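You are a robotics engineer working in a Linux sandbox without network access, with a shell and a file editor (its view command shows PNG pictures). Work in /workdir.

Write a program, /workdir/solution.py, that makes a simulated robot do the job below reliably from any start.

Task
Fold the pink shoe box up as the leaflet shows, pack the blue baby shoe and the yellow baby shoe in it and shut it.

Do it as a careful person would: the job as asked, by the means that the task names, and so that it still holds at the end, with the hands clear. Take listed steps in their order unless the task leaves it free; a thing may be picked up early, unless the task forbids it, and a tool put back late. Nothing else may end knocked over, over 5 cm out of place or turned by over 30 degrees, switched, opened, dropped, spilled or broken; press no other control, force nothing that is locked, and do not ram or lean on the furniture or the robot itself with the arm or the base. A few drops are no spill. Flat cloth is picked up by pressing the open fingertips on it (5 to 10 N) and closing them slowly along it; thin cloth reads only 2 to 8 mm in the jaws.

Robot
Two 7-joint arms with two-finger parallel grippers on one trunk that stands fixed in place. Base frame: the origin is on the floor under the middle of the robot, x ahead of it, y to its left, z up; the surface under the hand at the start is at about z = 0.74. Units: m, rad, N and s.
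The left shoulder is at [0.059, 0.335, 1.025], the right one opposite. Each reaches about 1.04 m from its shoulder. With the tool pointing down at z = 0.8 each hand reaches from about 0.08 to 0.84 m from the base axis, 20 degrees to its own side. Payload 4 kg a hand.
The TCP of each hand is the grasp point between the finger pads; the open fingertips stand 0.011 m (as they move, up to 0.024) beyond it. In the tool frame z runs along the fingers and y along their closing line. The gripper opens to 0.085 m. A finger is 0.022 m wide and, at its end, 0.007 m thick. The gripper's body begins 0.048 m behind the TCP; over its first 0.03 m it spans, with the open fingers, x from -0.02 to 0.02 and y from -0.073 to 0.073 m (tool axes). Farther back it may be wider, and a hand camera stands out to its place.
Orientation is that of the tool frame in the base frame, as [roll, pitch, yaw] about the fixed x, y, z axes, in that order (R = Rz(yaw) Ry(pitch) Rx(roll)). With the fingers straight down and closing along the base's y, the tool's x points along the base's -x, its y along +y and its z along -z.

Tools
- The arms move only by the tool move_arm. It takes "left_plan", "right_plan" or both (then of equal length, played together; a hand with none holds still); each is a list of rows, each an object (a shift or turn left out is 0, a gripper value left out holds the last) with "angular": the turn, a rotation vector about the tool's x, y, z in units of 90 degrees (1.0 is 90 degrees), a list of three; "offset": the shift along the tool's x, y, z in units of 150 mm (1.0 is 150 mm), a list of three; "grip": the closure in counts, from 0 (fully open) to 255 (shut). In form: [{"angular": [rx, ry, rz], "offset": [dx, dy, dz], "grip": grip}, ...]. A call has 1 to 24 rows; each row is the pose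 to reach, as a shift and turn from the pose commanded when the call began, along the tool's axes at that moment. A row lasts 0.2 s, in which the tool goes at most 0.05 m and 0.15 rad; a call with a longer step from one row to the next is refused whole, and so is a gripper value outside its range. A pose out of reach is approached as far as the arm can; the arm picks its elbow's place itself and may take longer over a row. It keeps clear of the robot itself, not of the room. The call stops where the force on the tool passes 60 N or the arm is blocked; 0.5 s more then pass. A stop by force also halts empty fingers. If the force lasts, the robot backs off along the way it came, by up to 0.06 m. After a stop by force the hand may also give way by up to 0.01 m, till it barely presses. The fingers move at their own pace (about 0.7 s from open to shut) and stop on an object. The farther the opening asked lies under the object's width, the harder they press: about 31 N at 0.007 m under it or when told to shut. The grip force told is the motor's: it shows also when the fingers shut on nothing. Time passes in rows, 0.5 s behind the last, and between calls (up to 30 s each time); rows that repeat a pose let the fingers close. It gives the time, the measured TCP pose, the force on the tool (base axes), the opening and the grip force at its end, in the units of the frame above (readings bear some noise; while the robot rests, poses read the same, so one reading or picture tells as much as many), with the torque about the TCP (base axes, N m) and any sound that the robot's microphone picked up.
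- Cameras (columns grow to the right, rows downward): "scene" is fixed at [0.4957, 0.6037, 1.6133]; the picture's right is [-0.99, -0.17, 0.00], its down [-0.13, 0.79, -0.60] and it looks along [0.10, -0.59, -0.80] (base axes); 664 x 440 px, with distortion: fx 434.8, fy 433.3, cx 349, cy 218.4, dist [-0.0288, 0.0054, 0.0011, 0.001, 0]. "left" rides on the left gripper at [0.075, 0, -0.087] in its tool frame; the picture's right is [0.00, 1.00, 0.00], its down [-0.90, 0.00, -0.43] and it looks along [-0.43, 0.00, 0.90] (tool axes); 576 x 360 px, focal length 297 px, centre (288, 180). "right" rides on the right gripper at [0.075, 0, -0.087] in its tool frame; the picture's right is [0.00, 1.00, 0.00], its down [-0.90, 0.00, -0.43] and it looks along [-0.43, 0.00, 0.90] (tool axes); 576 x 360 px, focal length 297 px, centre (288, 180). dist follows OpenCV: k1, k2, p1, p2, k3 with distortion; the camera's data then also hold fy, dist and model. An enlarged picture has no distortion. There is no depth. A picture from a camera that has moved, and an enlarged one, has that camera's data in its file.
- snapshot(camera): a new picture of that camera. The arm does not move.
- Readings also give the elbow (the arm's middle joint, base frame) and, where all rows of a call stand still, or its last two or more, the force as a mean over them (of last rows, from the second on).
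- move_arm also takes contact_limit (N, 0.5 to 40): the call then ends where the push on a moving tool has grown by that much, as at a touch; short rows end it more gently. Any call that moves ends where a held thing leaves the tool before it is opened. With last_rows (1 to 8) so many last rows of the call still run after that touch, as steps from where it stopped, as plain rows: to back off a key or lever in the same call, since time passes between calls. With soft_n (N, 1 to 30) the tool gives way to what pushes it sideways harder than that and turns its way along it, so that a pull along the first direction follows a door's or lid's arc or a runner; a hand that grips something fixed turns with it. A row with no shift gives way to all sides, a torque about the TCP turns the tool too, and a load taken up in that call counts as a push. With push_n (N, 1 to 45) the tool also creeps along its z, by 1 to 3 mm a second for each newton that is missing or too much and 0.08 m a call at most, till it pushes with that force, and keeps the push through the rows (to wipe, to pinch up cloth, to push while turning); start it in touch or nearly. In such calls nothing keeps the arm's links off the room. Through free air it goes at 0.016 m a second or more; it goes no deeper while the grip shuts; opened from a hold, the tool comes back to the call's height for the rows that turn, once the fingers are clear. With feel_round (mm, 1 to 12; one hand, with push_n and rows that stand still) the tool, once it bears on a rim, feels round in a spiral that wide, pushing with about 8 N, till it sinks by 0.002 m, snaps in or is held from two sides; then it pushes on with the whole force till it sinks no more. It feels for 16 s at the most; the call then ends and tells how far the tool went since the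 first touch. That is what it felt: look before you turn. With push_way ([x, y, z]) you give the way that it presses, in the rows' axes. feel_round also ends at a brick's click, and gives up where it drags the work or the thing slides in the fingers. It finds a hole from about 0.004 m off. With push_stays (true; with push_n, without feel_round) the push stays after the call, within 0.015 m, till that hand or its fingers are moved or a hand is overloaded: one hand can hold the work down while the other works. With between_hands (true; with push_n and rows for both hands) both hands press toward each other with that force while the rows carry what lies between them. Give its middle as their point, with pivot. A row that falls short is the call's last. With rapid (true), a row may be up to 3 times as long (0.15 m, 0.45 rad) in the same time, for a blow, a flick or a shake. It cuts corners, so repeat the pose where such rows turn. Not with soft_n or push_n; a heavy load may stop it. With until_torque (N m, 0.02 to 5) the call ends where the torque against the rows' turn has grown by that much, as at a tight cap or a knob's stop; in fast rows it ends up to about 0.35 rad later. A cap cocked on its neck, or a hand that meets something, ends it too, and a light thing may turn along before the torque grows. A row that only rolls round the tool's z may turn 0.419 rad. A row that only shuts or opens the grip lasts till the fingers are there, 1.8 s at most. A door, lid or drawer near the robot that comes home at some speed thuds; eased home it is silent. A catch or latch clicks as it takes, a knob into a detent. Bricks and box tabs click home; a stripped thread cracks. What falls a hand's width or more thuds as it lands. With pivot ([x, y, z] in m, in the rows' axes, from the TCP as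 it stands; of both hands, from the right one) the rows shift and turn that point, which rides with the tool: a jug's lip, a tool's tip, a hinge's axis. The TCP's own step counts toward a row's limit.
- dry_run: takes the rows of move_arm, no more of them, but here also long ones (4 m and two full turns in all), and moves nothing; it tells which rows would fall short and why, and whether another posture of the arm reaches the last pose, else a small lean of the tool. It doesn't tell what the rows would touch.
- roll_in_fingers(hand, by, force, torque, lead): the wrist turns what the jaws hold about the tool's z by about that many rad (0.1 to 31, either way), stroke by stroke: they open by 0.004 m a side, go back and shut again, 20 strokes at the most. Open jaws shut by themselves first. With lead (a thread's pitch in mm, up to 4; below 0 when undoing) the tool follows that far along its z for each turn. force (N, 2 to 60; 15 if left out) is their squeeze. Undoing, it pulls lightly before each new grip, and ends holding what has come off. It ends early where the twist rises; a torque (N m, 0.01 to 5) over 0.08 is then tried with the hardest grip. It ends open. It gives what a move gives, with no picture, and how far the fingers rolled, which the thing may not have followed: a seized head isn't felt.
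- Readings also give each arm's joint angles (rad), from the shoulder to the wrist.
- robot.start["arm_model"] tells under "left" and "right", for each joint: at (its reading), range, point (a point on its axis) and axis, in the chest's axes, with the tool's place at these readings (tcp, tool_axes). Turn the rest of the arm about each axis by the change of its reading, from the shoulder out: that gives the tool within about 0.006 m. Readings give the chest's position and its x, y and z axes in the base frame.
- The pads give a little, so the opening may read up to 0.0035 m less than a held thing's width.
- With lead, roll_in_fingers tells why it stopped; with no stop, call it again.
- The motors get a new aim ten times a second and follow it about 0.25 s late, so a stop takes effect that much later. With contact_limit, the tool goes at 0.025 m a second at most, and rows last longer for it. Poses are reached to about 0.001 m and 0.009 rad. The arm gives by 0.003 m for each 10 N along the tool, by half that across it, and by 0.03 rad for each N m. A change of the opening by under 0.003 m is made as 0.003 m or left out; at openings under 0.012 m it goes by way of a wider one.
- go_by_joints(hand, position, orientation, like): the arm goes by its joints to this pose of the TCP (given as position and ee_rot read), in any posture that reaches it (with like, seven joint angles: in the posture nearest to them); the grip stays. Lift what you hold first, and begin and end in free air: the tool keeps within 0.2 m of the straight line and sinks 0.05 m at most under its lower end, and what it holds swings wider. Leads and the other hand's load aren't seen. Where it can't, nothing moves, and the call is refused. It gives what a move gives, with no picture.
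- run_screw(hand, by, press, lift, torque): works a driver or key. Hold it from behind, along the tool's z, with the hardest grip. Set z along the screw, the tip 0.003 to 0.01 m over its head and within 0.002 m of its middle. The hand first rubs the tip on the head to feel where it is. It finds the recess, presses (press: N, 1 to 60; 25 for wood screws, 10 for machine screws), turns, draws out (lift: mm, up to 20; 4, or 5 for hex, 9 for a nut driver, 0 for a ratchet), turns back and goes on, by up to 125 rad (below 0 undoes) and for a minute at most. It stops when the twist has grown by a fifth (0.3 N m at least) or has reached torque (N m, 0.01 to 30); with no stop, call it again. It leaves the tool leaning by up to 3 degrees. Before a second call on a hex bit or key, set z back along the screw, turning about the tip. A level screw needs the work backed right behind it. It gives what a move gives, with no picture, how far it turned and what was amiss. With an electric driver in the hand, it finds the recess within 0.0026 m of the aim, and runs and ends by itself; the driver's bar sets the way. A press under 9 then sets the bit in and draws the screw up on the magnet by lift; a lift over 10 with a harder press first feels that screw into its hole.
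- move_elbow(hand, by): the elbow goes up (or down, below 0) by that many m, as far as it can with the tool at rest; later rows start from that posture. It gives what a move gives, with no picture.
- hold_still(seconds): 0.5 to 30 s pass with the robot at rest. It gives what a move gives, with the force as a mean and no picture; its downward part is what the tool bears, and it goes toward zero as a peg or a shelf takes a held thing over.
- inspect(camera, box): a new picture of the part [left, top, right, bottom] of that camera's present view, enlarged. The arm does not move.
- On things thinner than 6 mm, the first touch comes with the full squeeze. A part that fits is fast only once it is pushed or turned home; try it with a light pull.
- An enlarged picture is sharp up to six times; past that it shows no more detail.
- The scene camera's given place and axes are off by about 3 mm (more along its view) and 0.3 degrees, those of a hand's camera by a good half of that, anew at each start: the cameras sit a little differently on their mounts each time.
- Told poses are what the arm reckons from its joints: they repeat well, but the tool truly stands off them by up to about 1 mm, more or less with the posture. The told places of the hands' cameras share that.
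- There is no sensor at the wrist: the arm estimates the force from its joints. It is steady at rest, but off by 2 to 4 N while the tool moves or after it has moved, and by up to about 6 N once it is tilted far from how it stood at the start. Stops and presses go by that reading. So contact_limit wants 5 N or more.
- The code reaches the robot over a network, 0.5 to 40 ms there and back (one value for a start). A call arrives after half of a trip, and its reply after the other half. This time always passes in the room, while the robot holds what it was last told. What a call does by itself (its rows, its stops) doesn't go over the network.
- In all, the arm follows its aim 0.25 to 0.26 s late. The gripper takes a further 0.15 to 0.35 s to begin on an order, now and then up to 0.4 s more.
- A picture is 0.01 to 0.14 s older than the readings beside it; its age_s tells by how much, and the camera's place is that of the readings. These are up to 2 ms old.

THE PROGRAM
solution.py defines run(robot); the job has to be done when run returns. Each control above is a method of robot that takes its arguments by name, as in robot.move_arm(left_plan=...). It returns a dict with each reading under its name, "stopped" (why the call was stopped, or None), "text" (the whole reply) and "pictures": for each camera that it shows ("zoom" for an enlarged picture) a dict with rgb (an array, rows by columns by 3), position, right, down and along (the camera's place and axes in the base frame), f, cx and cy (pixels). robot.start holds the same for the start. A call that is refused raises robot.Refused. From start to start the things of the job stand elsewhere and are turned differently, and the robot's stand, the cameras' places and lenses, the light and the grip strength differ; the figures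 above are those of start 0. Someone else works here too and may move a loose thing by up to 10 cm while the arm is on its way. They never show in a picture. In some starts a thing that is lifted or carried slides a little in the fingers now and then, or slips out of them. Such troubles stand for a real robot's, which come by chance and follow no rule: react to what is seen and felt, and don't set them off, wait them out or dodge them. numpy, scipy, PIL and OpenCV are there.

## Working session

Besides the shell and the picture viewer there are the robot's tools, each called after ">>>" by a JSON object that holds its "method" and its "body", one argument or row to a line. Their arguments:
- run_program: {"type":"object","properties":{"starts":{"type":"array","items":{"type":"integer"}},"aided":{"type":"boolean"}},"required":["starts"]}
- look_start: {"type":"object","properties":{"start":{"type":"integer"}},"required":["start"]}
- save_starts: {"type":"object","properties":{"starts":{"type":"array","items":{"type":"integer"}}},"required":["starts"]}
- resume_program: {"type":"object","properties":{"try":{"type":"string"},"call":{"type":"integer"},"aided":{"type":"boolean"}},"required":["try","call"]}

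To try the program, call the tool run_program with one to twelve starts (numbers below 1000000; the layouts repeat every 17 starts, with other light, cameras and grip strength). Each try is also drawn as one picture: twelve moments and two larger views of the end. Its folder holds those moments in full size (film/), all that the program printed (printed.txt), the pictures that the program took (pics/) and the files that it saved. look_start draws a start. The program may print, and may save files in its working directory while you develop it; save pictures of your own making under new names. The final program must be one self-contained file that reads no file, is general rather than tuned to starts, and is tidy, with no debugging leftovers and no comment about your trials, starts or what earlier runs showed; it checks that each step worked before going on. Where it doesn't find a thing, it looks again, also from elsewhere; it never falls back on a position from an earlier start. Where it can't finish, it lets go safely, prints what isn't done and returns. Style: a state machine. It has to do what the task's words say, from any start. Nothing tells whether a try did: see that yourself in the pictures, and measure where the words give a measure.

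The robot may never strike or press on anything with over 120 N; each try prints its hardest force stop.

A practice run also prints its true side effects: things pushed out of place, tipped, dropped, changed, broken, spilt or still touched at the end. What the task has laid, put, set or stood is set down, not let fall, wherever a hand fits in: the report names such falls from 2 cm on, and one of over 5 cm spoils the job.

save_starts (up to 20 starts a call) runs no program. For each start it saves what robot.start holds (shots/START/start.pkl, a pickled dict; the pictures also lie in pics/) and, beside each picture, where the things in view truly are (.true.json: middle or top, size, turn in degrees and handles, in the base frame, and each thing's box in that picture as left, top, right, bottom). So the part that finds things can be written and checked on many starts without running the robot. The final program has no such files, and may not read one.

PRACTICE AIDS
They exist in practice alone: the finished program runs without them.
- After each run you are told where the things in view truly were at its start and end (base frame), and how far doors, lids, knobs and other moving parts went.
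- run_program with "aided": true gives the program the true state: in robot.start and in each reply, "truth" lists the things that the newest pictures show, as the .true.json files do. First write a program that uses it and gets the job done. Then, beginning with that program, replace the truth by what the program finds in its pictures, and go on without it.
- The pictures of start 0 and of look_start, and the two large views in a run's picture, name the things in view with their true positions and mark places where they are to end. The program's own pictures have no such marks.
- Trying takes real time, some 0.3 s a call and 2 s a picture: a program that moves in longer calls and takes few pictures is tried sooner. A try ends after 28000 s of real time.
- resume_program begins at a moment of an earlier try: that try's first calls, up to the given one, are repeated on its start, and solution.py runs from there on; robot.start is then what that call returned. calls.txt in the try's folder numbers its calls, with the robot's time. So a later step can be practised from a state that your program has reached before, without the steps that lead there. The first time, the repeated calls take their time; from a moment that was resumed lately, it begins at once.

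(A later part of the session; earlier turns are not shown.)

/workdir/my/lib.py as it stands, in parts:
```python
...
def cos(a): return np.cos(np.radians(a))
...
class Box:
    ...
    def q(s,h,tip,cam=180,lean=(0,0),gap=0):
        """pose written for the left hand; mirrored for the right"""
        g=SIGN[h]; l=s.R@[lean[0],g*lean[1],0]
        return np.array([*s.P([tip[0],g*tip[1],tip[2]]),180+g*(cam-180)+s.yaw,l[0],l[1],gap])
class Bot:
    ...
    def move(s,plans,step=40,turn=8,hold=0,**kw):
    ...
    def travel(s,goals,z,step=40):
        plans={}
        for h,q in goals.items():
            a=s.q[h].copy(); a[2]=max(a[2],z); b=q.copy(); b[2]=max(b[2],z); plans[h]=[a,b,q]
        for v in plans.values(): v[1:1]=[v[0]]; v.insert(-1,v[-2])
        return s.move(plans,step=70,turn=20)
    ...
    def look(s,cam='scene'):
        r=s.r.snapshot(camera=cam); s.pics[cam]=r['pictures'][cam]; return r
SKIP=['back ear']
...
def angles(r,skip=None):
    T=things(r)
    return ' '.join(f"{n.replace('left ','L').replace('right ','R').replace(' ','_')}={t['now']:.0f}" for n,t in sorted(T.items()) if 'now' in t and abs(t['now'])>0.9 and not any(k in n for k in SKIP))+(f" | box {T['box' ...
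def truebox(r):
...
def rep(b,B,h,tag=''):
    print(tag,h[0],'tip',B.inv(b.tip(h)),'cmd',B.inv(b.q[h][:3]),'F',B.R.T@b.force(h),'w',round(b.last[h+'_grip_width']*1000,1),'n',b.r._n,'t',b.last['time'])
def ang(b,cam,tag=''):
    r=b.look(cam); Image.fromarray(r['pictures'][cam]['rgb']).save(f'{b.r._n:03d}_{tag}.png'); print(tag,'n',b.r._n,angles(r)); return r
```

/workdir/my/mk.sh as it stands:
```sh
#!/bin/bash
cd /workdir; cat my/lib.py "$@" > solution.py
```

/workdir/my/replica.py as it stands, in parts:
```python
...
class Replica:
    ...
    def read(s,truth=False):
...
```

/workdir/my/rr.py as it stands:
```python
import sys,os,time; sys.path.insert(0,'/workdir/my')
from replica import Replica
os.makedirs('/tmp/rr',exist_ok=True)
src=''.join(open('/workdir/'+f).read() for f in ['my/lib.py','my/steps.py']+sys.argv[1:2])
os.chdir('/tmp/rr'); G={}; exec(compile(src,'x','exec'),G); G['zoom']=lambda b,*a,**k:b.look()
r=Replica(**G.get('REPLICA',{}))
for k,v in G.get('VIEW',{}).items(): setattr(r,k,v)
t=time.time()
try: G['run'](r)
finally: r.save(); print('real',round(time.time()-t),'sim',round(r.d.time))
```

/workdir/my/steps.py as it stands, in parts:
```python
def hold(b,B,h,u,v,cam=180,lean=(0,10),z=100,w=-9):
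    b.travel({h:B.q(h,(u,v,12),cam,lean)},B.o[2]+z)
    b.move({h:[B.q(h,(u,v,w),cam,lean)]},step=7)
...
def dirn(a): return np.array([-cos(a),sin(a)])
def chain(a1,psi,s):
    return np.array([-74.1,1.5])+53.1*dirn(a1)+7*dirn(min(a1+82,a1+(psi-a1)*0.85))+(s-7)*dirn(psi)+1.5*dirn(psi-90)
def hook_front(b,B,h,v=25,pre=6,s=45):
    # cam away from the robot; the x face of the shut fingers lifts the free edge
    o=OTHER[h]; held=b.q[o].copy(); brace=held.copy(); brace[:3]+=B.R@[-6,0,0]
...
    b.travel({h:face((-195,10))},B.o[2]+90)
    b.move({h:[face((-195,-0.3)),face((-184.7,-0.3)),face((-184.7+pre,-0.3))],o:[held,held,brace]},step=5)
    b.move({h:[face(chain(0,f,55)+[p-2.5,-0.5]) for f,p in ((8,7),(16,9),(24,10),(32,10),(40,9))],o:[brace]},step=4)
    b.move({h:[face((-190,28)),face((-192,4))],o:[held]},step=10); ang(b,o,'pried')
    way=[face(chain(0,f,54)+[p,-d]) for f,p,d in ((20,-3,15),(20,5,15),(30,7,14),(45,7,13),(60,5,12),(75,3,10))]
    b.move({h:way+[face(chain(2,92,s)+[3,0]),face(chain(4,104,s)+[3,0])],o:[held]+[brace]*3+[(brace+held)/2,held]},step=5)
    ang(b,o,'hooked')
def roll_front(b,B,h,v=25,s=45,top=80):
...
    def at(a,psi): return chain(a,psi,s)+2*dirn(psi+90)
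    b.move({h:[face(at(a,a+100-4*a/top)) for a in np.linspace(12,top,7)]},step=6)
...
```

```bash
cd /workdir; grep -E '^[2-5] ' runs/023*/log.txt | sed 's/  */ /g'
```

```text
4 135.5 l q [258.9 120. 860. 175. 0. 0. 0. ] F [ 1.4 -1.5 -0.6] el [ 179.9 314. 1428. ] j [ 11 17 -43 127 17 42 119]
4 135.5 r q [462.2 -78.6 860. -5. 27.9 -2.5 0. ] F [-0.7 -1.4 0.5] el [ 351.9 -186.1 1291.9] j [ 27 50 9 66 -18 90 -21]
5 136.3 l q [258.9 120. 860. 175. 0. 0. 0. ] F [ 1.4 -1.6 -0.7] el [ 179.9 314. 1428. ] j [ 11 17 -43 127 17 42 119]
5 136.3 r q [462.2 -78.6 860. -5. 27.9 -2.5 0. ] F [-0.7 -1.4 0.6] el [ 351.9 -186.1 1291.9] j [ 27 50 9 66 -18 90 -21]
```

```bash
cd /workdir && python3 - <<'E'
s=open('my/steps.py').read()
a=s.index("def hook_front")
s=s[:a]+'''def hook_front(b,B,h,v=25,pre=8,d=12):
    o=OTHER[h]; held=b.q[o].copy(); brace=held.copy(); brace[:3]+=B.R@[-6,0,0]
    def face(p): return B.q(h,(p[0]-10.6,v,p[1]),180)
    def edge(a,f,lead,d): return face(chain(a,a+f,57.6)+lead*dirn(a+180)+[1,-d])
    b.travel({h:face((-195,10))},B.o[2]+90)
    b.move({h:[face((-195,-0.3)),face((-184.7,-0.3)),face((-184.7+pre,-0.3))],o:[held,held,brace]},step=5)
    b.move({h:[edge(a,f,p,0.5) for a,f,p in ((2,4,7),(4,10,7),(7,18,6),(10,26,5),(12,32,4))],o:[brace]},step=4)
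    rep(b,B,h,'pry'); ang(b,o,'pry')
    b.move({h:[face((-190,30)),face((-192,3))],o:[held]},step=10); ang(b,o,'pried')
    b.move({h:[edge(3,14,-3,d),edge(4,16,5,d),edge(10,28,5,d),edge(16,40,4,d)],o:[held,brace]},step=5)
    rep(b,B,h,'hook'); ang(b,o,'hook')
    b.move({h:[edge(22,54,3,d),edge(26,64,3,d)],o:[brace,held]},step=5)
    rep(b,B,h,'hook'); ang(b,o,'hook')
def roll_front(b,B,h,v=25,s=45,top=78):
    def face(p): return B.q(h,(p[0]-10.6,v,p[1]),180)
    def at(a,f): return face(chain(a,a+f,s)+2*dirn(a+180)+[1,0])
    b.move({h:[at(a,f) for a,f in ((32,76),(40,85),(50,91))]},step=6)
    rep(b,B,h,'mid'); ang(b,OTHER[h],'mid')
    b.move({h:[at(a,f) for a,f in ((60,95),(70,98),(top,100))]},step=6)
    rep(b,B,h,'up'); ang(b,OTHER[h],'up')
    def pose(p,gap): return B.q(h,(p[0]-gap/2,v,p[1]),270,(0,0),gap)
    p=chain(top,top+100,s)+[0,-2.5]
    b.move({h:[pose(p,0)]})
    b.move({h:[pose(p,g) for g in range(7,57,7)]},step=4)
    ang(b,OTHER[h],'open')
    way=[]
    for k in np.linspace(0.1,1,10):
        a=top+(88-top)*k; psi=top+100+(260-top-100)*k; p=chain(a,psi,s-2)+1.5*dirn(psi+90)
        way.append(pose(p,p[0]+75.6+53*cos(a)+5*(1-k)+1))
    for i in (0,4):
        b.move({h:way[i:i+4]},step=6)
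        rep(b,B,h,'down'); ang(b,OTHER[h],'down')
    b.move({h:way[8:]},step=6)
    b.move({h:[B.q(h,(-69,v,22),270,(0,0),0)]},step=6,hold=4)
    rep(b,B,h,'pinch'); ang(b,OTHER[h],'pinch')
'''
open('my/steps.py','w').write(s)
E
cat > my/e5.py <<'E'
REPLICA=dict(o=(441,15),yaw=-5,sets={'side':82,'ear':83})
VIEW=dict(views=[(60,30)],centre=(-60,0,50),verbose=1,scale=1.4)
def run(robot):
    b=Bot(robot); r=b.look('left'); B=truebox(r); print(B.o,B.yaw,angles(r)); SKIP.extend(['side','ear'])
    h='left';o='right'
    b.travel({h:B.q(h,(-195,90,120),180),o:B.q(o,(25,90,120),360,(28,0))},860)
    hold(b,B,o,28,25,360,(28,0),z=60,w=-11)
    hook_front(b,B,h); roll_front(b,B,h)
    b.travel({o:B.q(o,(60,100,130),400,(10,15))},860)
    b.move({h:[B.q(h,(-69,25,22),270,(0,0),11)]},hold=3); rep(b,B,h,'loose')
    b.move({h:[B.q(h,(-69,35,22),270,(0,20),11)]})
    b.travel({o:B.q(o,(-68,62,72),450,(0,28))},860); ang(b,h,'loose')
    for w in (50,42,36):
        b.move({o:[B.q(o,(-68,62,w),450,(0,28))]},step=4,hold=1); rep(b,B,o,'press'); ang(b,h,'press')
    b.move({h:[B.q(h,(-69,35,22),270,(0,20),0)]},hold=3); rep(b,B,h,'pinch'); ang(b,h,'pinch')
    b.move({o:[B.q(o,(-68,90,120),450,(0,28))]})
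    b.move({h:[B.q(h,(-69,35,22),270,(0,20),30)]*3+[B.q(h,(-69,35,100),270,(0,20),30)]}); ang(b,h,'end')
E
python3 my/rr.py my/e5.py 2>&1 | tail -42 | cut -c1-150 | grep -v ' tip '; my/mk.sh my/steps.py my/e5.py
```

```text
hook n 12 front_wall=28 inner_wall=7 wall_top=8 | box [0.444, 0.015, 0.741] -95.8 tilt 0
hook n 14 front_wall=32 inner_wall=7 wall_top=45 | box [0.444, 0.015, 0.741] -95.9 tilt 0
mid n 16 front_wall=55 inner_wall=7 wall_top=72 | box [0.445, 0.015, 0.741] -96.1 tilt 0
up n 18 front_wall=75 inner_wall=8 wall_top=93 | box [0.445, 0.016, 0.741] -96.5 tilt 0
     . 19 NEAR left outerm/right pod:12
     . 20 NEAR left outerm/right pod:19
open n 21 front_wall=72 inner_wall=7 wall_top=96 | box [0.444, 0.017, 0.741] -97.3 tilt 0
     . 22 NEAR left outerm/right pod:28
down n 23 front_wall=75 inner_wall=30 wall_top=82 | box [0.444, 0.017, 0.741] -97.3 tilt 0
     . 24 Lpadp>front wall:39
down n 25 front_wall=76 inner_wall=47 wall_top=71 | box [0.444, 0.017, 0.741] -97.2 tilt 0
     . 26 Lpadp>front wall:43 Lpadm>inner wall:40
     . 27 Lpadp>front wall:40 Lpadm>inner wall:42
pinch n 28 front_wall=82 inner_wall=52 wall_top=73 | box [0.444, 0.017, 0.741] -96.9 tilt 0
     . 29 Lpadp>front wall:62 Lpadm>inner wall:41
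     . 30 Lpadp>front wall:60 Lpadm>inner wall:37
   [click]
     . 31 Lpadp>front wall:48 Lpadm>inner wall:40 Routerm>right lid wing:4
     . 32 Lpadm>inner wall:45 Routerm>right lid wing:5 Rpadm>right side:63 Lbase>left back ear:17 Rpadp>right side:75 Lbackm>wall top:1
loose n 33 back_wall=-56 front_wall=89 inner_wall=90 lid=-2 wall_top=90 | box [0.461, 0.035, 0.811] -116.2 tilt 71
     . 34 Lbackm>wall top:2
press n 35 back_wall=-53 front_wall=90 inner_wall=90 wall_top=90 | box [0.46, 0.036, 0.812] -116.2 tilt 72
     . 36 Lbackm>wall top:1
press n 37 back_wall=-53 front_wall=90 inner_wall=90 wall_top=90 | box [0.46, 0.036, 0.812] -116.2 tilt 72
     . 38 Lbackm>wall top:1
press n 39 back_wall=-53 front_wall=90 inner_wall=90 wall_top=90 | box [0.46, 0.036, 0.812] -116.2 tilt 72
     . 40 Lbackm>wall top:1
pinch n 41 back_wall=-44 front_wall=90 inner_wall=90 lid=1 wall_top=90 | box [0.5, 0.015, 0.775] -116.1 tilt 27
end n 44 back_wall=-45 front_wall=90 inner_wall=90 lid=1 wall_top=90 | box [0.5, 0.015, 0.775] -116.1 tilt 27
real 15 sim 51
```

```bash
cd /workdir && sed -i "s/^VIEW=.*/VIEW=dict(views=[(95,12)],centre=(-70,0,50),verbose=2,scale=2.4)/" my/e5.py && python3 my/rr.py my/e5.py 2>&1 | sed -n '22,44p' | cut -c1-200
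```

```text
     . 19 Rpadp>box:25 Rpadm>box:25 Lpadp>inner wall:4 Lpadm>inner wall:2 NEAR left outerm/right pod:12
     . 20 Rpadp>box:25 Rpadm>box:25 Lpadp>inner wall:4 Lpadm>inner wall:5 NEAR left outerm/right pod:19
open n 21 front_wall=72 inner_wall=7 wall_top=96 | box [0.444, 0.017, 0.741] -97.3 tilt 0
     . 22 Rpadp>box:24 Rpadm>box:24 Lpadm>inner wall:15 NEAR left outerm/right pod:28 Lpadp>front wall:18
down l tip [-64.   24.8  51.3] cmd [-65.4  25.   37.6] F [ 1.9 -0.3 31.4] w 43.7 n 22 t 32.6
down n 23 front_wall=75 inner_wall=30 wall_top=82 | box [0.444, 0.017, 0.741] -97.3 tilt 0
     . 24 Rpadp>box:21 Rpadm>box:21 Lpadp>front wall:39 Lpadm>inner wall:29 Lpadp>wall top:18
down l tip [-68.9  24.6  50.9] cmd [-68.1  25.   23.7] F [-0.9 -0.4 62. ] w 29.6 n 24 t 33.9
down n 25 front_wall=76 inner_wall=47 wall_top=71 | box [0.444, 0.017, 0.741] -97.2 tilt 0
     . 26 Rpadp>box:21 Rpadm>box:21 Lpadp>front wall:43 Lpadp>wall top:22 Lpadm>inner wall:40
     . 27 Rpadp>box:21 Rpadm>box:21 Lpadp>front wall:40 Lpadp>wall top:24 Lpadm>inner wall:42
pinch l tip [-68.9  24.4  52. ] cmd [-69.  25.  22.] F [ 0.2 -0.8 69.2] w 16.8 n 27 t 36.3
pinch n 28 front_wall=82 inner_wall=52 wall_top=73 | box [0.444, 0.017, 0.741] -96.9 tilt 0
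     . 29 Rpadp>box:17 Rpadm>box:17 Lpadp>front wall:62 Lpadp>wall top:29 Lpadm>inner wall:41
     . 30 Lpadp>front wall:60 Lpadp>wall top:30 Lpadm>inner wall:37
loose l tip [-84.6  25.   47.1] cmd [-69.  25.  22.] F [-19.9   0.1  57.7] w 14.4 n 30 t 39.7
   [click]
     . 31 Lpadp>front wall:48 Lpadp>wall top:26 Lpadm>inner wall:40 Routerm>right lid wing:4
     . 32 Lpadp>front wall:6 Lpadp>wall top:32 Lpadm>inner wall:45 Routerm>right lid wing:5 Rpadp>right back ear:27 Rpadm>right back ear:20 Rpadm>right side:63 Lbase>left back ear:17 Rpadp>right side:
loose n 33 back_wall=-56 front_wall=89 inner_wall=90 lid=-2 wall_top=90 | box [0.461, 0.035, 0.811] -116.2 tilt 71
     . 34 Lbackm>wall top:2
press r tip [-68. -62.  50.] cmd [-68. -62.  50.] F [-0. -0.  0.] w 0 n 34 t 44.6
press n 35 back_wall=-53 front_wall=90 inner_wall=90 wall_top=90 | box [0.46, 0.036, 0.812] -116.2 tilt 72
```

View /workdir/my/t.png

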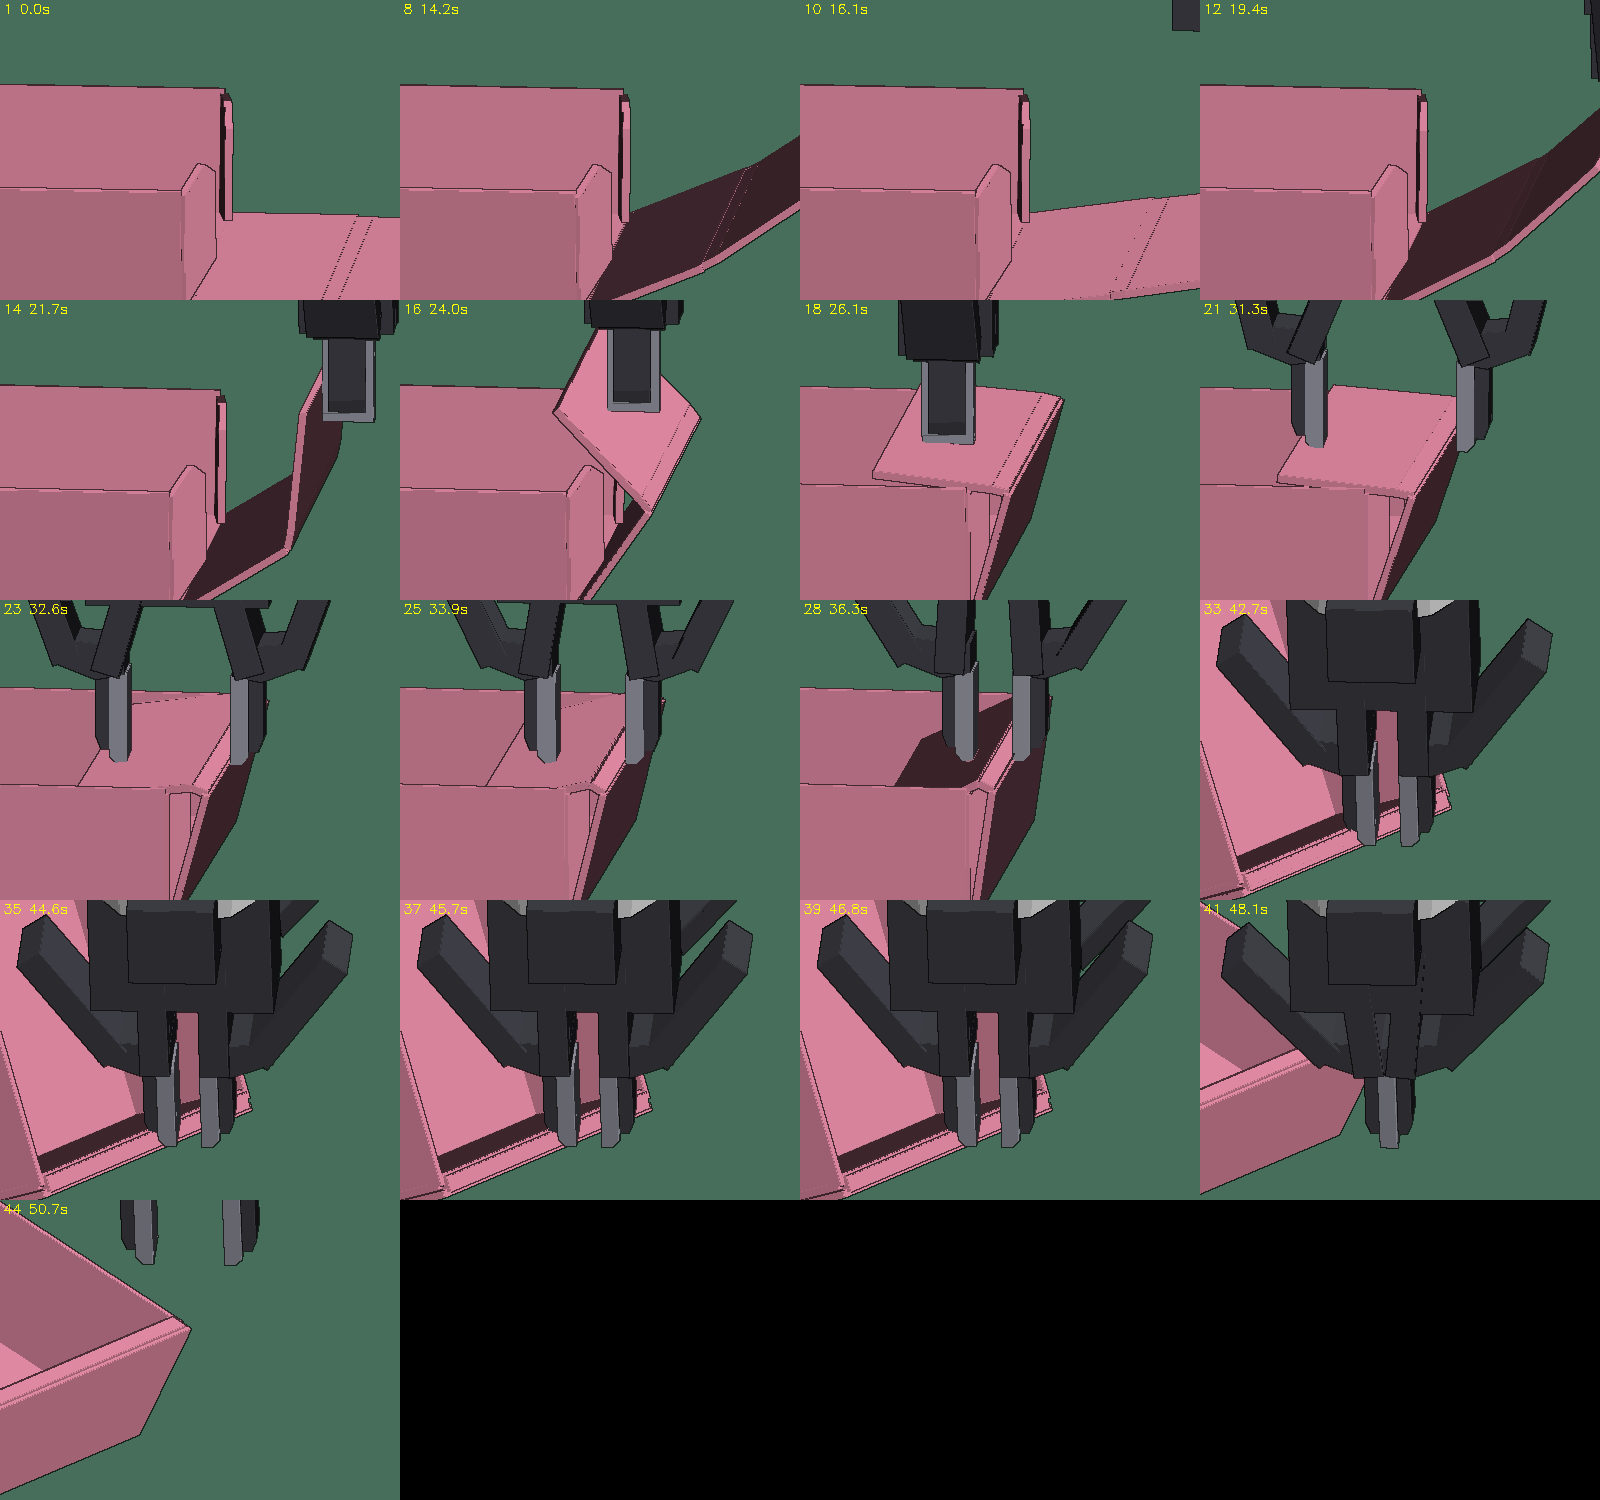

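```bash
cd /workdir && python3 - <<'E'
s=open('my/steps.py').read()
a=s.index("    b.move({h:[pose(p,g) for g in range(7,57,7)]},step=4)")
s=s[:a]+'''    b.move({h:[pose(p,g) for g in np.linspace(8,p[0]+104,8)]},step=5)
    ang(b,OTHER[h],'open')
    def down(a,psi,out):
        p=np.array([-74.1,1.5])+53.1*dirn(a)+7*dirn(a+70)+37*dirn(psi)+1.5*dirn(psi-90)+2.5*dirn(psi+90)
        return pose(p,p[0]-out)
    for way in ([(top,188,-104),(top,198,-102),(top,208,-96)],[(82,215,-84),(85,225,-80),(87,235,-78)],[(88,245,-77),(89,255,-76)]):
        b.move({h:[down(*x) for x in way]},step=5)
        rep(b,B,h,'down'); ang(b,OTHER[h],'down')
    b.move({h:[B.q(h,(-69,v,19),270,(0,0),0)]},step=6,hold=4)
    rep(b,B,h,'pinch'); ang(b,OTHER[h],'pinch')
'''
s=s.replace("top=78","top=80")
open('my/steps.py','w').write(s)
E
cat > my/e5.py <<'E'
REPLICA=dict(o=(441,15),yaw=-5,sets={'side':82,'ear':83})
VIEW=dict(views=[(170,20)],centre=(-70,0,80),verbose=1,scale=1.2)
def run(robot):
    b=Bot(robot); r=b.look('left'); B=truebox(r); print(B.o,B.yaw,angles(r)); SKIP.extend(['side','back ear'])
    h='left';o='right'
    b.travel({h:B.q(h,(-195,90,120),180),o:B.q(o,(25,90,120),360,(28,0))},860)
    hold(b,B,o,28,25,360,(28,0),z=60,w=-11)
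    hook_front(b,B,h); roll_front(b,B,h)
    b.move({o:[B.q(o,(35,25,30),360,(28,0)),B.q(o,(60,40,90),360,(28,0))]})
    b.move({h:[B.q(h,(-69,25,19),270,(0,0),12)]},hold=4); rep(b,B,h,'loose')
    b.move({h:[B.q(h,(-69,35,22),270,(0,20),12)]})
    b.move({o:[B.q(o,(20,110,100),450,(10,28)),B.q(o,(-69,110,100),450,(0,28)),B.q(o,(-69,62,75),450,(0,28))]},step=60,turn=18); ang(b,h,'loose')
    for w in (52,46):
        b.move({o:[B.q(o,(-69,62,w),450,(0,28))]},step=4,hold=1); rep(b,B,o,'press'); ang(b,h,'press')
    b.move({h:[B.q(h,(-69,35,22),270,(0,20),0)]},hold=3); rep(b,B,h,'pinch'); ang(b,h,'pinch')
    b.move({o:[B.q(o,(-69,90,120),450,(0,28))]})
    b.move({h:[B.q(h,(-69,35,22),270,(0,20),30)]*3+[B.q(h,(-69,35,100),270,(0,20),30)]}); ang(b,h,'end')
E
python3 my/rr.py my/e5.py 2>&1 | tail -32 | cut -c1-150 ; my/mk.sh my/steps.py my/e5.py
```

```text
mid l tip [-86.   24.7  73.1] cmd [-83.7  25.   71.3] F [-2.9 -0.3  4.2] w 0 n 15 t 24.0
mid n 16 front_wall=55 inner_wall=7 Lfront_ear=83 Rfront_ear=83 wall_top=72 | box [0.445, 0.015, 0.741] -96.1 tilt 0
up l tip [-48.1  24.6  57.5] cmd [-47.9  25.   55.5] F [-0.3 -0.5  4.6] w 0 n 17 t 26.3
up n 18 front_wall=76 inner_wall=7 Lfront_ear=89 Rfront_ear=89 wall_top=93 | box [0.445, 0.016, 0.741] -96.5 tilt 0
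     . 19 NEAR left outerm/right pod:0
     . 20 NEAR left outerm/right pod:18
open n 21 front_wall=74 inner_wall=7 Lfront_ear=89 Rfront_ear=89 wall_top=95 | box [0.444, 0.017, 0.741] -97.4 tilt 0
     . 22 NEAR left outerm/right pod:28
down l tip [-65.6  24.7  43.1] cmd [-70.5  25.   39. ] F [ 6.2 -0.5  9.1] w 51.7 n 22 t 33.0
down n 23 front_wall=81 inner_wall=50 Lfront_ear=89 Rfront_ear=89 wall_top=72 | box [0.443, 0.017, 0.741] -97.3 tilt 0
     . 24 NEAR left outerm/right pod:23
down l tip [-62.6  24.9  28.6] cmd [-64.   25.   26.4] F [ 1.8 -0.1  5.1] w 28.2 n 24 t 34.5
down n 25 front_wall=88 inner_wall=54 Lfront_ear=90 Rfront_ear=90 wall_top=93 | box [0.441, 0.016, 0.741] -96.5 tilt 0
     . 26 NEAR left outerm/right pod:29
down l tip [-66.9  25.   22.8] cmd [-67.9  25.   21.1] F [ 1.2 -0.   3.8] w 17.0 n 26 t 35.4
down n 27 front_wall=89 inner_wall=72 Lfront_ear=90 Rfront_ear=90 wall_top=96 | box [0.442, 0.016, 0.741] -96.4 tilt 0
   [click]
     . 28 Lpadp>front wall:36
pinch l tip [-69.   24.6  20.9] cmd [-69.  25.  19.] F [-0.  -0.5  4.8] w 9.3 n 28 t 36.9
pinch n 29 front_wall=90 inner_wall=90 Lfront_ear=90 Rfront_ear=90 wall_top=90 | box [0.442, 0.016, 0.741] -96.1 tilt 0
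loose l tip [-69.  25.  19.] cmd [-69.  25.  19.] F [ 0. -0. -0.] w 12.0 n 31 t 39.7
loose n 34 front_wall=90 inner_wall=90 Lfront_ear=90 Rfront_ear=90 wall_top=90 | box [0.443, 0.017, 0.741] -95.1 tilt 0
press r tip [-69.  -61.9  60.4] cmd [-69. -62.  52.] F [ 0.1  0.1 19.3] w 0 n 35 t 45.0
press n 36 front_wall=90 inner_wall=90 Lfront_ear=90 Rfront_ear=90 wall_top=90 | box [0.443, 0.017, 0.741] -95.1 tilt 0
press r tip [-68.9 -61.9  60.1] cmd [-69. -62.  46.] F [ 0.1  0.1 32.5] w 0 n 37 t 46.1
press n 38 front_wall=90 inner_wall=90 Lfront_ear=90 Rfront_ear=90 wall_top=90 | box [0.443, 0.017, 0.741] -95.1 tilt 0
pinch l tip [-69.   35.   21.9] cmd [-69.  35.  22.] F [0.  0.  0.3] w 9.4 n 39 t 47.4
pinch n 40 front_wall=90 inner_wall=90 Lfront_ear=90 Rfront_ear=90 wall_top=90 | box [0.443, 0.017, 0.741] -95.1 tilt 0
     . 41 Linnerm>inner wall:1
     . 42 Linnerm>inner wall:1
end n 43 front_wall=90 inner_wall=90 Lfront_ear=90 Rfront_ear=90 wall_top=90 | box [0.443, 0.017, 0.741] -95.0 tilt 0
real 16 sim 50
```

```bash
cd /workdir && sed -i 's/v=25,pre/v=32,pre/; s/v=25,s=45/v=32,s=45/' my/steps.py && sed -i 's/28,25,360/26,27,360/; s/(-69,25,19)/(-69,32,19)/' my/e5.py && my/mk.sh my/steps.py my/e5.py
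```

```text
(no output)
```

>>> {"method": "resume_program", "body": {
  "try": "021_start15",
  "call": 56,
  "aided": true
}}

```text
start 15: the program ran to its end; ended at 191 s after 44 calls; force stops 0; side effects: none; picture: runs/024_start15/film.png
truly, at the start (base frame, m): pink shoe box middle [0.441, 0.015, 0.741], turned -98.0 degrees; blue baby shoe middle [0.403, 0.27, 0.755], turned -162.0 degrees; pink shoe box inside top [0.442, 0.015, 0.743], turned -98.0 degrees; yellow baby shoe middle [0.401, -0.229, 0.755], turned 150.0 degrees; pink shoe box left back ear middle [0.557, 0.123, 0.741], turned to 0.0 degrees (shut 90.0, open 0.0); pink shoe box left side middle [0.458, 0.137, 0.741], turned to 0.0 degrees (shut 90.0, open 0.0); pink shoe box right back ear middle [0.522, -0.121, 0.741], turned to 0.0 degrees (shut 90.0, open 0.0); pink shoe box right side middle [0.423, -0.107, 0.741], turned to 0.0 degrees (shut 90.0, open 0.0); pink shoe box left lid wing middle [0.654, 0.098, 0.741], turned to 0.0 degrees (shut 90.0, open 0.0); pink shoe box left front ear middle [0.359, 0.151, 0.741], turned to -0.0 degrees (shut 90.0, open 0.0); pink shoe box right lid wing middle [0.622, -0.124, 0.741], turned to 0.0 degrees (shut 90.0, open 0.0); duster middle [0.564, 0.555, 0.759], its own corners [[0.633, 0.6, 0.741], [0.612, 0.526, 0.758], [0.474, 0.504, 0.741], [0.477, 0.587, 0.751]], 24% lying open; pink shoe box right front ear middle [0.324, -0.092, 0.741], turned to -0.0 degrees (shut 90.0, open 0.0); pink shoe box back wall middle [0.54, 0.001, 0.741], turned to -0.0 degrees (shut 90.0, open 0.0); pink shoe box lid middle [0.635, -0.013, 0.741], turned to 0.0 degrees (shut 90.0, open 0.0); pink shoe box front wall middle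 [0.341, 0.03, 0.741], turned to -0.0 degrees (shut 90.0, open 0.0)
truly, at the end (base frame, m): pink shoe box middle [0.448, 0.023, 0.742], turned -98.0 degrees; blue baby shoe middle [0.403, 0.27, 0.755], turned -162.0 degrees; pink shoe box inside top [0.45, 0.023, 0.743], turned -98.0 degrees; yellow baby shoe middle [0.401, -0.229, 0.755], turned 150.0 degrees; pink shoe box left front ear middle [0.381, 0.103, 0.771], turned to 77.6 degrees (shut 90.0, open 0.0); pink shoe box right front ear middle [0.36, -0.039, 0.772], turned to 72.7 degrees (shut 90.0, open 0.0); pink shoe box front wall middle [0.348, 0.036, 0.742], turned to 0.8 degrees (shut 90.0, open 0.0); pink shoe box right side middle [0.435, -0.077, 0.768], turned to 81.6 degrees (shut 90.0, open 0.0); pink shoe box wall top middle [0.319, 0.04, 0.742], turned to -0.7 degrees (shut 90.0, open 0.0); pink shoe box left side middle [0.461, 0.121, 0.768], turned to 84.6 degrees (shut 90.0, open 0.0); pink shoe box inner wall middle [0.29, 0.044, 0.742], turned to -0.8 degrees (shut 90.0, open 0.0); pink shoe box left back ear middle [0.53, 0.083, 0.771], turned to 84.5 degrees (shut 90.0, open 0.0); pink shoe box right back ear middle [0.512, -0.058, 0.772], turned to 84.4 degrees (shut 90.0, open 0.0); pink shoe box back wall middle [0.548, 0.01, 0.742], turned to -0.1 degrees (shut 90.0, open 0.0); pink shoe box lid middle [0.643, -0.003, 0.742], turned to 0.0 degrees (shut 90.0, open 0.0); pink shoe box right lid wing middle [0.631, -0.114, 0.742], turned to 0.1 degrees (shut 90.0, open 0.0)
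truly, parts that move: pink shoe box left back ear turns from 90 (shut) to 0 (open) degrees: 0 at the start, 0 to 84.6 on the way, 84.5 at the end; pink shoe box left side turns from 90 (shut) to 0 (open) degrees: 0 at the start, 0 to 84.7 on the way, 84.6 at the end; pink shoe box right back ear turns from 90 (shut) to 0 (open) degrees: 0 at the start, 0 to 84.5 on the way, 84.4 at the end; pink shoe box right side turns from 90 (shut) to 0 (open) degrees: 0 at the start, 0 to 86.3 on the way, 81.6 at the end; pink shoe box left lid wing turns from 90 (shut) to 0 (open) degrees: 0 at the start, 0 to 0.1 on the way, 0.1 at the end; pink shoe box left front ear turns from 90 (shut) to 0 (open) degrees: -0 at the start, -0 to 86.3 on the way, 77.6 at the end; pink shoe box right lid wing turns from 90 (shut) to 0 (open) degrees: 0 at the start, 0 to 0.1 on the way, 0.1 at the end; pink shoe box right front ear turns from 90 (shut) to 0 (open) degrees: -0 at the start, -0 to 83.1 on the way, 72.7 at the end
46, 0.014, 0.741] -95.0 tilt 0
hook l tip [-166.    31.    51.3] cmd [-164.9   32.    49.5] F [-1.4 -1.  -2.9] w 0.0 n 13 t 152.4
hook n 14 front_wall=1 inner_wall=-1 Lfront_ear=82 Rfront_ear=83 | box [0.446, 0.014, 0.741] -95.0 tilt 0
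hook l tip [-132.    31.3   70.8] cmd [-131.4   32.    69. ] F [-0.8 -2.9 -0.6] w 0.0 n 15 t 154.9
hook n 16 front_wall=1 inner_wall=-1 Lfront_ear=82 Rfront_ear=83 | box [0.446, 0.014, 0.741] -95.0 tilt 0
mid l tip [-84.   31.5  72.4] cmd [-83.7  32.   71.3] F [-1.2 -1.6 -1.5] w 0.0 n 17 t 157.5
mid n 18 front_wall=1 inner_wall=-1 Lfront_ear=82 Rfront_ear=83 | box [0.446, 0.014, 0.741] -95.0 tilt 0
up l tip [-48.6  31.5  56.4] cmd [-47.9  32.   55.5] F [ 0.9 -0.8 -0.8] w 0.0 n 19 t 160.0
up n 20 front_wall=1 inner_wall=-1 Lfront_ear=82 Rfront_ear=83 | box [0.447, 0.014, 0.741] -95.0 tilt 0
open n 23 front_wall=1 inner_wall=-1 Lfront_ear=82 Rfront_ear=83 | box [0.447, 0.015, 0.741] -95.0 tilt 0
down l tip [-71.4  31.   39.8] cmd [-70.5  32.   39. ] F [-0.8 -0.2 -2.7] w 50.8 n 24 t 167.3
down n 25 front_wall=1 inner_wall=-1 Lfront_ear=82 Rfront_ear=83 | box [0.447, 0.015, 0.741] -95.0 tilt 0
down l tip [-64.3  31.4  27.7] cmd [-64.   32.   26.4] F [ 0.8 -0.2 -1.4] w 27.6 n 26 t 169.0
down n 27 front_wall=1 inner_wall=-1 Lfront_ear=81 Rfront_ear=83 | box [0.447, 0.015, 0.741] -95.0 tilt 0
down l tip [-69.   30.6  23.1] cmd [-67.9  32.   21.1] F [ 0.  -1.6 -1.6] w 15.9 n 28 t 170.7
down n 29 front_wall=1 inner_wall=-1 Lfront_ear=84 Rfront_ear=83 | box [0.447, 0.015, 0.741] -95.0 tilt 0
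pinch l tip [-69.9  30.   21. ] cmd [-69.  32.  19.] F [ 1.7 -4.  -1.7] w 0.0 n 30 t 172.5
pinch n 31 front_wall=1 inner_wall=-1 Lfront_ear=86 Rfront_ear=83 | box [0.447, 0.015, 0.741] -95.0 tilt 0
loose l tip [-69.6  31.   20.1] cmd [-69.  32.  19.] F [ 1.5 -0.6 -2.1] w 12.0 n 33 t 176.7
loose n 36 Lfront_ear=80 Rfront_ear=83 | box [0.449, 0.024, 0.742] -98.0 tilt 0
press r tip [-69.1 -61.9  52.4] cmd [-69. -62.  52.] F [ 0.2 -0.6  1.9] w 0.0 n 37 t 183.9
press n 38 Lfront_ear=80 Rfront_ear=74 | box [0.449, 0.024, 0.742] -98.0 tilt 0
press r tip [-69.  -59.2  51. ] cmd [-69. -62.  46.] F [ 0.6  1.8 12.4] w 0.0 n 39 t 185.2
press n 40 Lfront_ear=80 Rfront_ear=73 | box [0.449, 0.023, 0.742] -98.0 tilt 0
pinch l tip [-69.7  34.3  23.7] cmd [-69.  35.  22.] F [ 0.9 -0.6 -1. ] w 0.0 n 41 t 187.3
pinch n 42 Lfront_ear=80 Rfront_ear=73 | box [0.449, 0.023, 0.742] -98.0 tilt 0
end n 45 Lfront_ear=78 Rfront_ear=73 | box [0.448, 0.023, 0.742] -98.0 tilt 0
```

```bash
cd /workdir; head -14 runs/024*/printed.txt | cut -c1-170
```

```text
[445.2  13.2 740. ] -5.044990909901187 Lfront_ear=82 Lside=82 Rfront_ear=83 Rside=83 | box [0.445, 0.013, 0.742] -95.0 tilt 0
pry l tip [-174.8   30.8   51.1] cmd [-174.6   32.    49.7] F [-0.2  1.9 -3.6] w 0.0 n 9 t 146.6
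pry n 10 front_wall=1 inner_wall=-1 Lfront_ear=82 Rfront_ear=83 | box [0.446, 0.014, 0.741] -95.0 tilt 0
pried n 12 front_wall=1 inner_wall=-1 Lfront_ear=82 Rfront_ear=83 | box [0.446, 0.014, 0.741] -95.0 tilt 0
hook l tip [-166.    31.    51.3] cmd [-164.9   32.    49.5] F [-1.4 -1.  -2.9] w 0.0 n 13 t 152.4
hook n 14 front_wall=1 inner_wall=-1 Lfront_ear=82 Rfront_ear=83 | box [0.446, 0.014, 0.741] -95.0 tilt 0
hook l tip [-132.    31.3   70.8] cmd [-131.4   32.    69. ] F [-0.8 -2.9 -0.6] w 0.0 n 15 t 154.9
hook n 16 front_wall=1 inner_wall=-1 Lfront_ear=82 Rfront_ear=83 | box [0.446, 0.014, 0.741] -95.0 tilt 0
mid l tip [-84.   31.5  72.4] cmd [-83.7  32.   71.3] F [-1.2 -1.6 -1.5] w 0.0 n 17 t 157.5
mid n 18 front_wall=1 inner_wall=-1 Lfront_ear=82 Rfront_ear=83 | box [0.446, 0.014, 0.741] -95.0 tilt 0
up l tip [-48.6  31.5  56.4] cmd [-47.9  32.   55.5] F [ 0.9 -0.8 -0.8] w 0.0 n 19 t 160.0
up n 20 front_wall=1 inner_wall=-1 Lfront_ear=82 Rfront_ear=83 | box [0.447, 0.014, 0.741] -95.0 tilt 0
open n 23 front_wall=1 inner_wall=-1 Lfront_ear=82 Rfront_ear=83 | box [0.447, 0.015, 0.741] -95.0 tilt 0
down l tip [-71.4  31.   39.8] cmd [-70.5  32.   39. ] F [-0.8 -0.2 -2.7] w 50.8 n 24 t 167.3
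```

```bash
cd /workdir && python3 - <<'E'
s=open('my/steps.py').read()
a=s.index("    b.move({h:[edge(a,f,p,0.5)"); b=s.index("def roll_front")
s=s[:a]+'''    b.move({h:[face(chain(0,f,55)+[p-2.5,-0.5]) for f,p in ((8,7),(16,9),(24,10),(32,10),(40,9))],o:[brace]},step=4)
    rep(b,B,h,'pry'); ang(b,o,'pry')
    b.move({h:[face((-190,28)),face((-191,0.5))],o:[held]},step=10); ang(b,o,'pried')
    b.move({h:[face((-177,0.5)),edge(5,18,7,8),edge(10,28,6,8),edge(16,40,5,8)],o:[brace]},step=5)
    rep(b,B,h,'hook'); ang(b,o,'hook')
    b.move({h:[edge(22,54,4,9),edge(26,64,4,12)],o:[brace,held]},step=5)
    rep(b,B,h,'hook'); ang(b,o,'hook')
'''+s[b:]
s=s.replace("pre=8,d=12","pre=6")
open('my/steps.py','w').write(s)
E
sed -i "s/'back ear'/'ear'/" my/e5.py; my/mk.sh my/steps.py my/e5.py
```

```text
(no output)
```

>>> {"method": "resume_program", "body": {
  "try": "021_start15",
  "call": 56,
  "aided": true
}}

```text
start 15: the program ran to its end; ended at 188 s after 44 calls; force stops 0; side effects: none; picture: runs/025_start15/film.png
truly, at the start (base frame, m): pink shoe box middle [0.441, 0.015, 0.741], turned -98.0 degrees; blue baby shoe middle [0.403, 0.27, 0.755], turned -162.0 degrees; pink shoe box inside top [0.442, 0.015, 0.743], turned -98.0 degrees; yellow baby shoe middle [0.401, -0.229, 0.755], turned 150.0 degrees; pink shoe box left back ear middle [0.557, 0.123, 0.741], turned to 0.0 degrees (shut 90.0, open 0.0); pink shoe box left side middle [0.458, 0.137, 0.741], turned to 0.0 degrees (shut 90.0, open 0.0); pink shoe box right back ear middle [0.522, -0.121, 0.741], turned to 0.0 degrees (shut 90.0, open 0.0); pink shoe box right side middle [0.423, -0.107, 0.741], turned to 0.0 degrees (shut 90.0, open 0.0); pink shoe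 box left lid wing middle [0.654, 0.098, 0.741], turned to 0.0 degrees (shut 90.0, open 0.0); pink shoe box left front ear middle [0.359, 0.151, 0.741], turned to -0.0 degrees (shut 90.0, open 0.0); pink shoe box right lid wing middle [0.622, -0.124, 0.741], turned to 0.0 degrees (shut 90.0, open 0.0); duster middle [0.564, 0.555, 0.759], its own corners [[0.633, 0.6, 0.741], [0.612, 0.526, 0.758], [0.474, 0.504, 0.741], [0.477, 0.587, 0.751]], 24% lying open; pink shoe box right front ear middle [0.324, -0.092, 0.741], turned to -0.0 degrees (shut 90.0, open 0.0); pink shoe box back wall middle [0.54, 0.001, 0.741], turned to -0.0 degrees (shut 90.0, open 0.0); pink shoe box lid middle [0.635, -0.013, 0.741], turned to 0.0 degrees (shut 90.0, open 0.0); pink shoe box front wall middle [0.341, 0.03, 0.741], turned to -0.0 degrees (shut 90.0, open 0.0)
truly, at the end (base frame, m): pink shoe box middle [0.447, 0.016, 0.741], turned -95.0 degrees; blue baby shoe middle [0.403, 0.27, 0.755], turned -162.0 degrees; pink shoe box inside top [0.449, 0.016, 0.743], turned -95.0 degrees; yellow baby shoe middle [0.401, -0.229, 0.755], turned 150.0 degrees; pink shoe box wall top middle [0.376, 0.022, 0.796], turned to 73.4 degrees (shut 90.0, open 0.0); pink shoe box inner wall middle [0.38, 0.022, 0.77], turned to 105.5 degrees (shut 90.0, open 0.0); pink shoe box front wall middle [0.373, 0.022, 0.768], turned to 89.7 degrees (shut 90.0, open 0.0); pink shoe box left side middle [0.455, 0.113, 0.768], turned to 88.5 degrees (shut 90.0, open 0.0); pink shoe box right front ear middle [0.371, -0.046, 0.769], turned to 89.6 degrees (shut 90.0, open 0.0); pink shoe box right side middle [0.439, -0.081, 0.768], turned to 88.5 degrees (shut 90.0, open 0.0); pink shoe box left back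 ear middle [0.526, 0.077, 0.769], turned to 84.5 degrees (shut 90.0, open 0.0); pink shoe box right back ear middle [0.515, -0.058, 0.769], turned to 84.4 degrees (shut 90.0, open 0.0); pink shoe box back wall middle [0.547, 0.007, 0.741], turned to 0.0 degrees (shut 90.0, open 0.0); pink shoe box lid middle [0.643, -0.001, 0.741], turned to -0.0 degrees (shut 90.0, open 0.0); pink shoe box left lid wing middle [0.655, 0.11, 0.742], turned to 0.1 degrees (shut 90.0, open 0.0); pink shoe box right lid wing middle [0.636, -0.113, 0.742], turned to 0.1 degrees (shut 90.0, open 0.0)
truly, parts that move: pink shoe box left back ear turns from 90 (shut) to 0 (open) degrees: 0 at the start, 0 to 84.6 on the way, 84.5 at the end; pink shoe box left side turns from 90 (shut) to 0 (open) degrees: 0 at the start, 0 to 90.1 on the way, 88.5 at the end; pink shoe box right back ear turns from 90 (shut) to 0 (open) degrees: 0 at the start, 0 to 84.5 on the way, 84.4 at the end; pink shoe box right side turns from 90 (shut) to 0 (open) degrees: 0 at the start, 0 to 90.1 on the way, 88.5 at the end; pink shoe box left lid wing turns from 90 (shut) to 0 (open) degrees: 0 at the start, 0 to 0.1 on the way, 0.1 at the end; pink shoe box left front ear turns from 90 (shut) to 0 (open) degrees: -0 at the start, -0 to 109.8 on the way, 89.6 at the end; pink shoe box right lid wing turns from 90 (shut) to 0 (open) degrees: 0 at the start, 0 to 0.1 on the way, 0.1 at the end; pink shoe box right front ear turns from 90 (shut) to 0 (open) degrees: -0 at the start, -0 to 107.6 on the way, 89.6 at the end
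-167.6   31.2   54.5] cmd [-164.    32.    53.2] F [-7.3  1.  -2.5] w 0.0 n 13 t 151.3
hook n 14 front_wall=13 inner_wall=21 wall_top=26 | box [0.447, 0.014, 0.741] -95.0 tilt 0
hook l tip [-133.4   30.9   70.5] cmd [-130.5   32.    68.5] F [-3.6 -0.2 -2.8] w 0.0 n 15 t 153.8
hook n 16 front_wall=19 inner_wall=22 wall_top=53 | box [0.447, 0.014, 0.741] -96.0 tilt 0
mid l tip [-85.2  31.1  73.4] cmd [-83.7  32.   71.3] F [-4.  -2.8 -1.4] w 0.0 n 17 t 156.3
mid n 18 front_wall=42 inner_wall=21 wall_top=76 | box [0.447, 0.014, 0.741] -96.0 tilt 0
up l tip [-47.   30.9  59.7] cmd [-47.9  32.   55.5] F [-2.  -1.2  2.4] w 0.0 n 19 t 158.8
up n 20 front_wall=72 inner_wall=20 wall_top=83 | box [0.447, 0.015, 0.741] -96.0 tilt 0
open n 23 front_wall=70 inner_wall=19 wall_top=88 | box [0.447, 0.015, 0.741] -96.0 tilt 0
down l tip [-64.5  31.2  49.6] cmd [-70.5  32.   39. ] F [ 4.8  1.9 14. ] w 52.8 n 24 t 166.0
down n 25 front_wall=72 inner_wall=49 wall_top=68 | box [0.447, 0.015, 0.741] -96.0 tilt 0
   TEXT 26 ['stopped in row 5 (left hand): the held thing left the tool; the commanded pose is now the measured one']
down l tip [-62.9  30.4  30.9] cmd [-62.9  30.4  30.9] F [3.2 0.6 0.8] w 28.4 n 26 t 168.1
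down n 27 front_wall=87 inner_wall=76 wall_top=69 | box [0.447, 0.015, 0.741] -95.0 tilt 0
down l tip [-67.   31.3  22.8] cmd [-67.9  32.   21.1] F [ 1.  -1.8  4.1] w 17.2 n 28 t 169.9
down n 29 front_wall=89 inner_wall=85 wall_top=82 | box [0.446, 0.015, 0.741] -95.0 tilt 0
pinch l tip [-69.7  31.4  21.6] cmd [-69.  32.  19.] F [-3.1 -0.6 13.5] w 9.2 n 30 t 172.2
pinch n 31 front_wall=90 inner_wall=108 wall_top=72 | box [0.447, 0.015, 0.741] -95.0 tilt 0
loose l tip [-69.1  32.1  17.4] cmd [-69.  32.  19.] F [ 0.4 -0.2 -3.8] w 12.4 n 33 t 175.7
loose n 36 front_wall=90 inner_wall=106 wall_top=72 | box [0.447, 0.015, 0.741] -95.0 tilt 0
press r tip [-67.5 -61.3  69.5] cmd [-69. -62.  52.] F [0.9 0.5 0.9] w 0.0 n 37 t 181.6
press n 38 front_wall=90 inner_wall=106 wall_top=72 | box [0.447, 0.015, 0.741] -95.0 tilt 0
press r tip [-66.9 -61.4  62.9] cmd [-69. -62.  46.] F [ 1.  -0.   0.4] w 0.0 n 39 t 182.9
press n 40 front_wall=90 inner_wall=106 wall_top=72 | box [0.447, 0.015, 0.741] -95.0 tilt 0
pinch l tip [-69.2  34.8  20.6] cmd [-69.  35.  22.] F [ 1.5 -2.  -1.6] w 9.2 n 41 t 184.8
pinch n 42 front_wall=90 inner_wall=107 wall_top=73 | box [0.447, 0.016, 0.742] -95.0 tilt 0
end n 45 front_wall=90 inner_wall=106 wall_top=73 | box [0.447, 0.016, 0.741] -95.0 tilt 0
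```

```bash
cd /workdir; head -5 runs/025*/printed.txt | cut -c1-170
```

```text
[445.2  13.2 740. ] -5.044990909901187 Lfront_ear=82 Lside=82 Rfront_ear=83 Rside=83 | box [0.445, 0.013, 0.742] -95.0 tilt 0
pry l tip [-181.4   33.2   36.6] cmd [-174.8   32.    34.6] F [-13.1   0.2   3.2] w 0.0 n 9 t 145.5
pry n 10 inner_wall=20 wall_top=19 | box [0.446, 0.014, 0.741] -95.0 tilt 0
pried n 12 inner_wall=4 wall_top=3 | box [0.446, 0.014, 0.741] -95.0 tilt 0
hook l tip [-167.6   31.2   54.5] cmd [-164.    32.    53.2] F [-7.3  1.  -2.5] w 0.0 n 13 t 151.3
```

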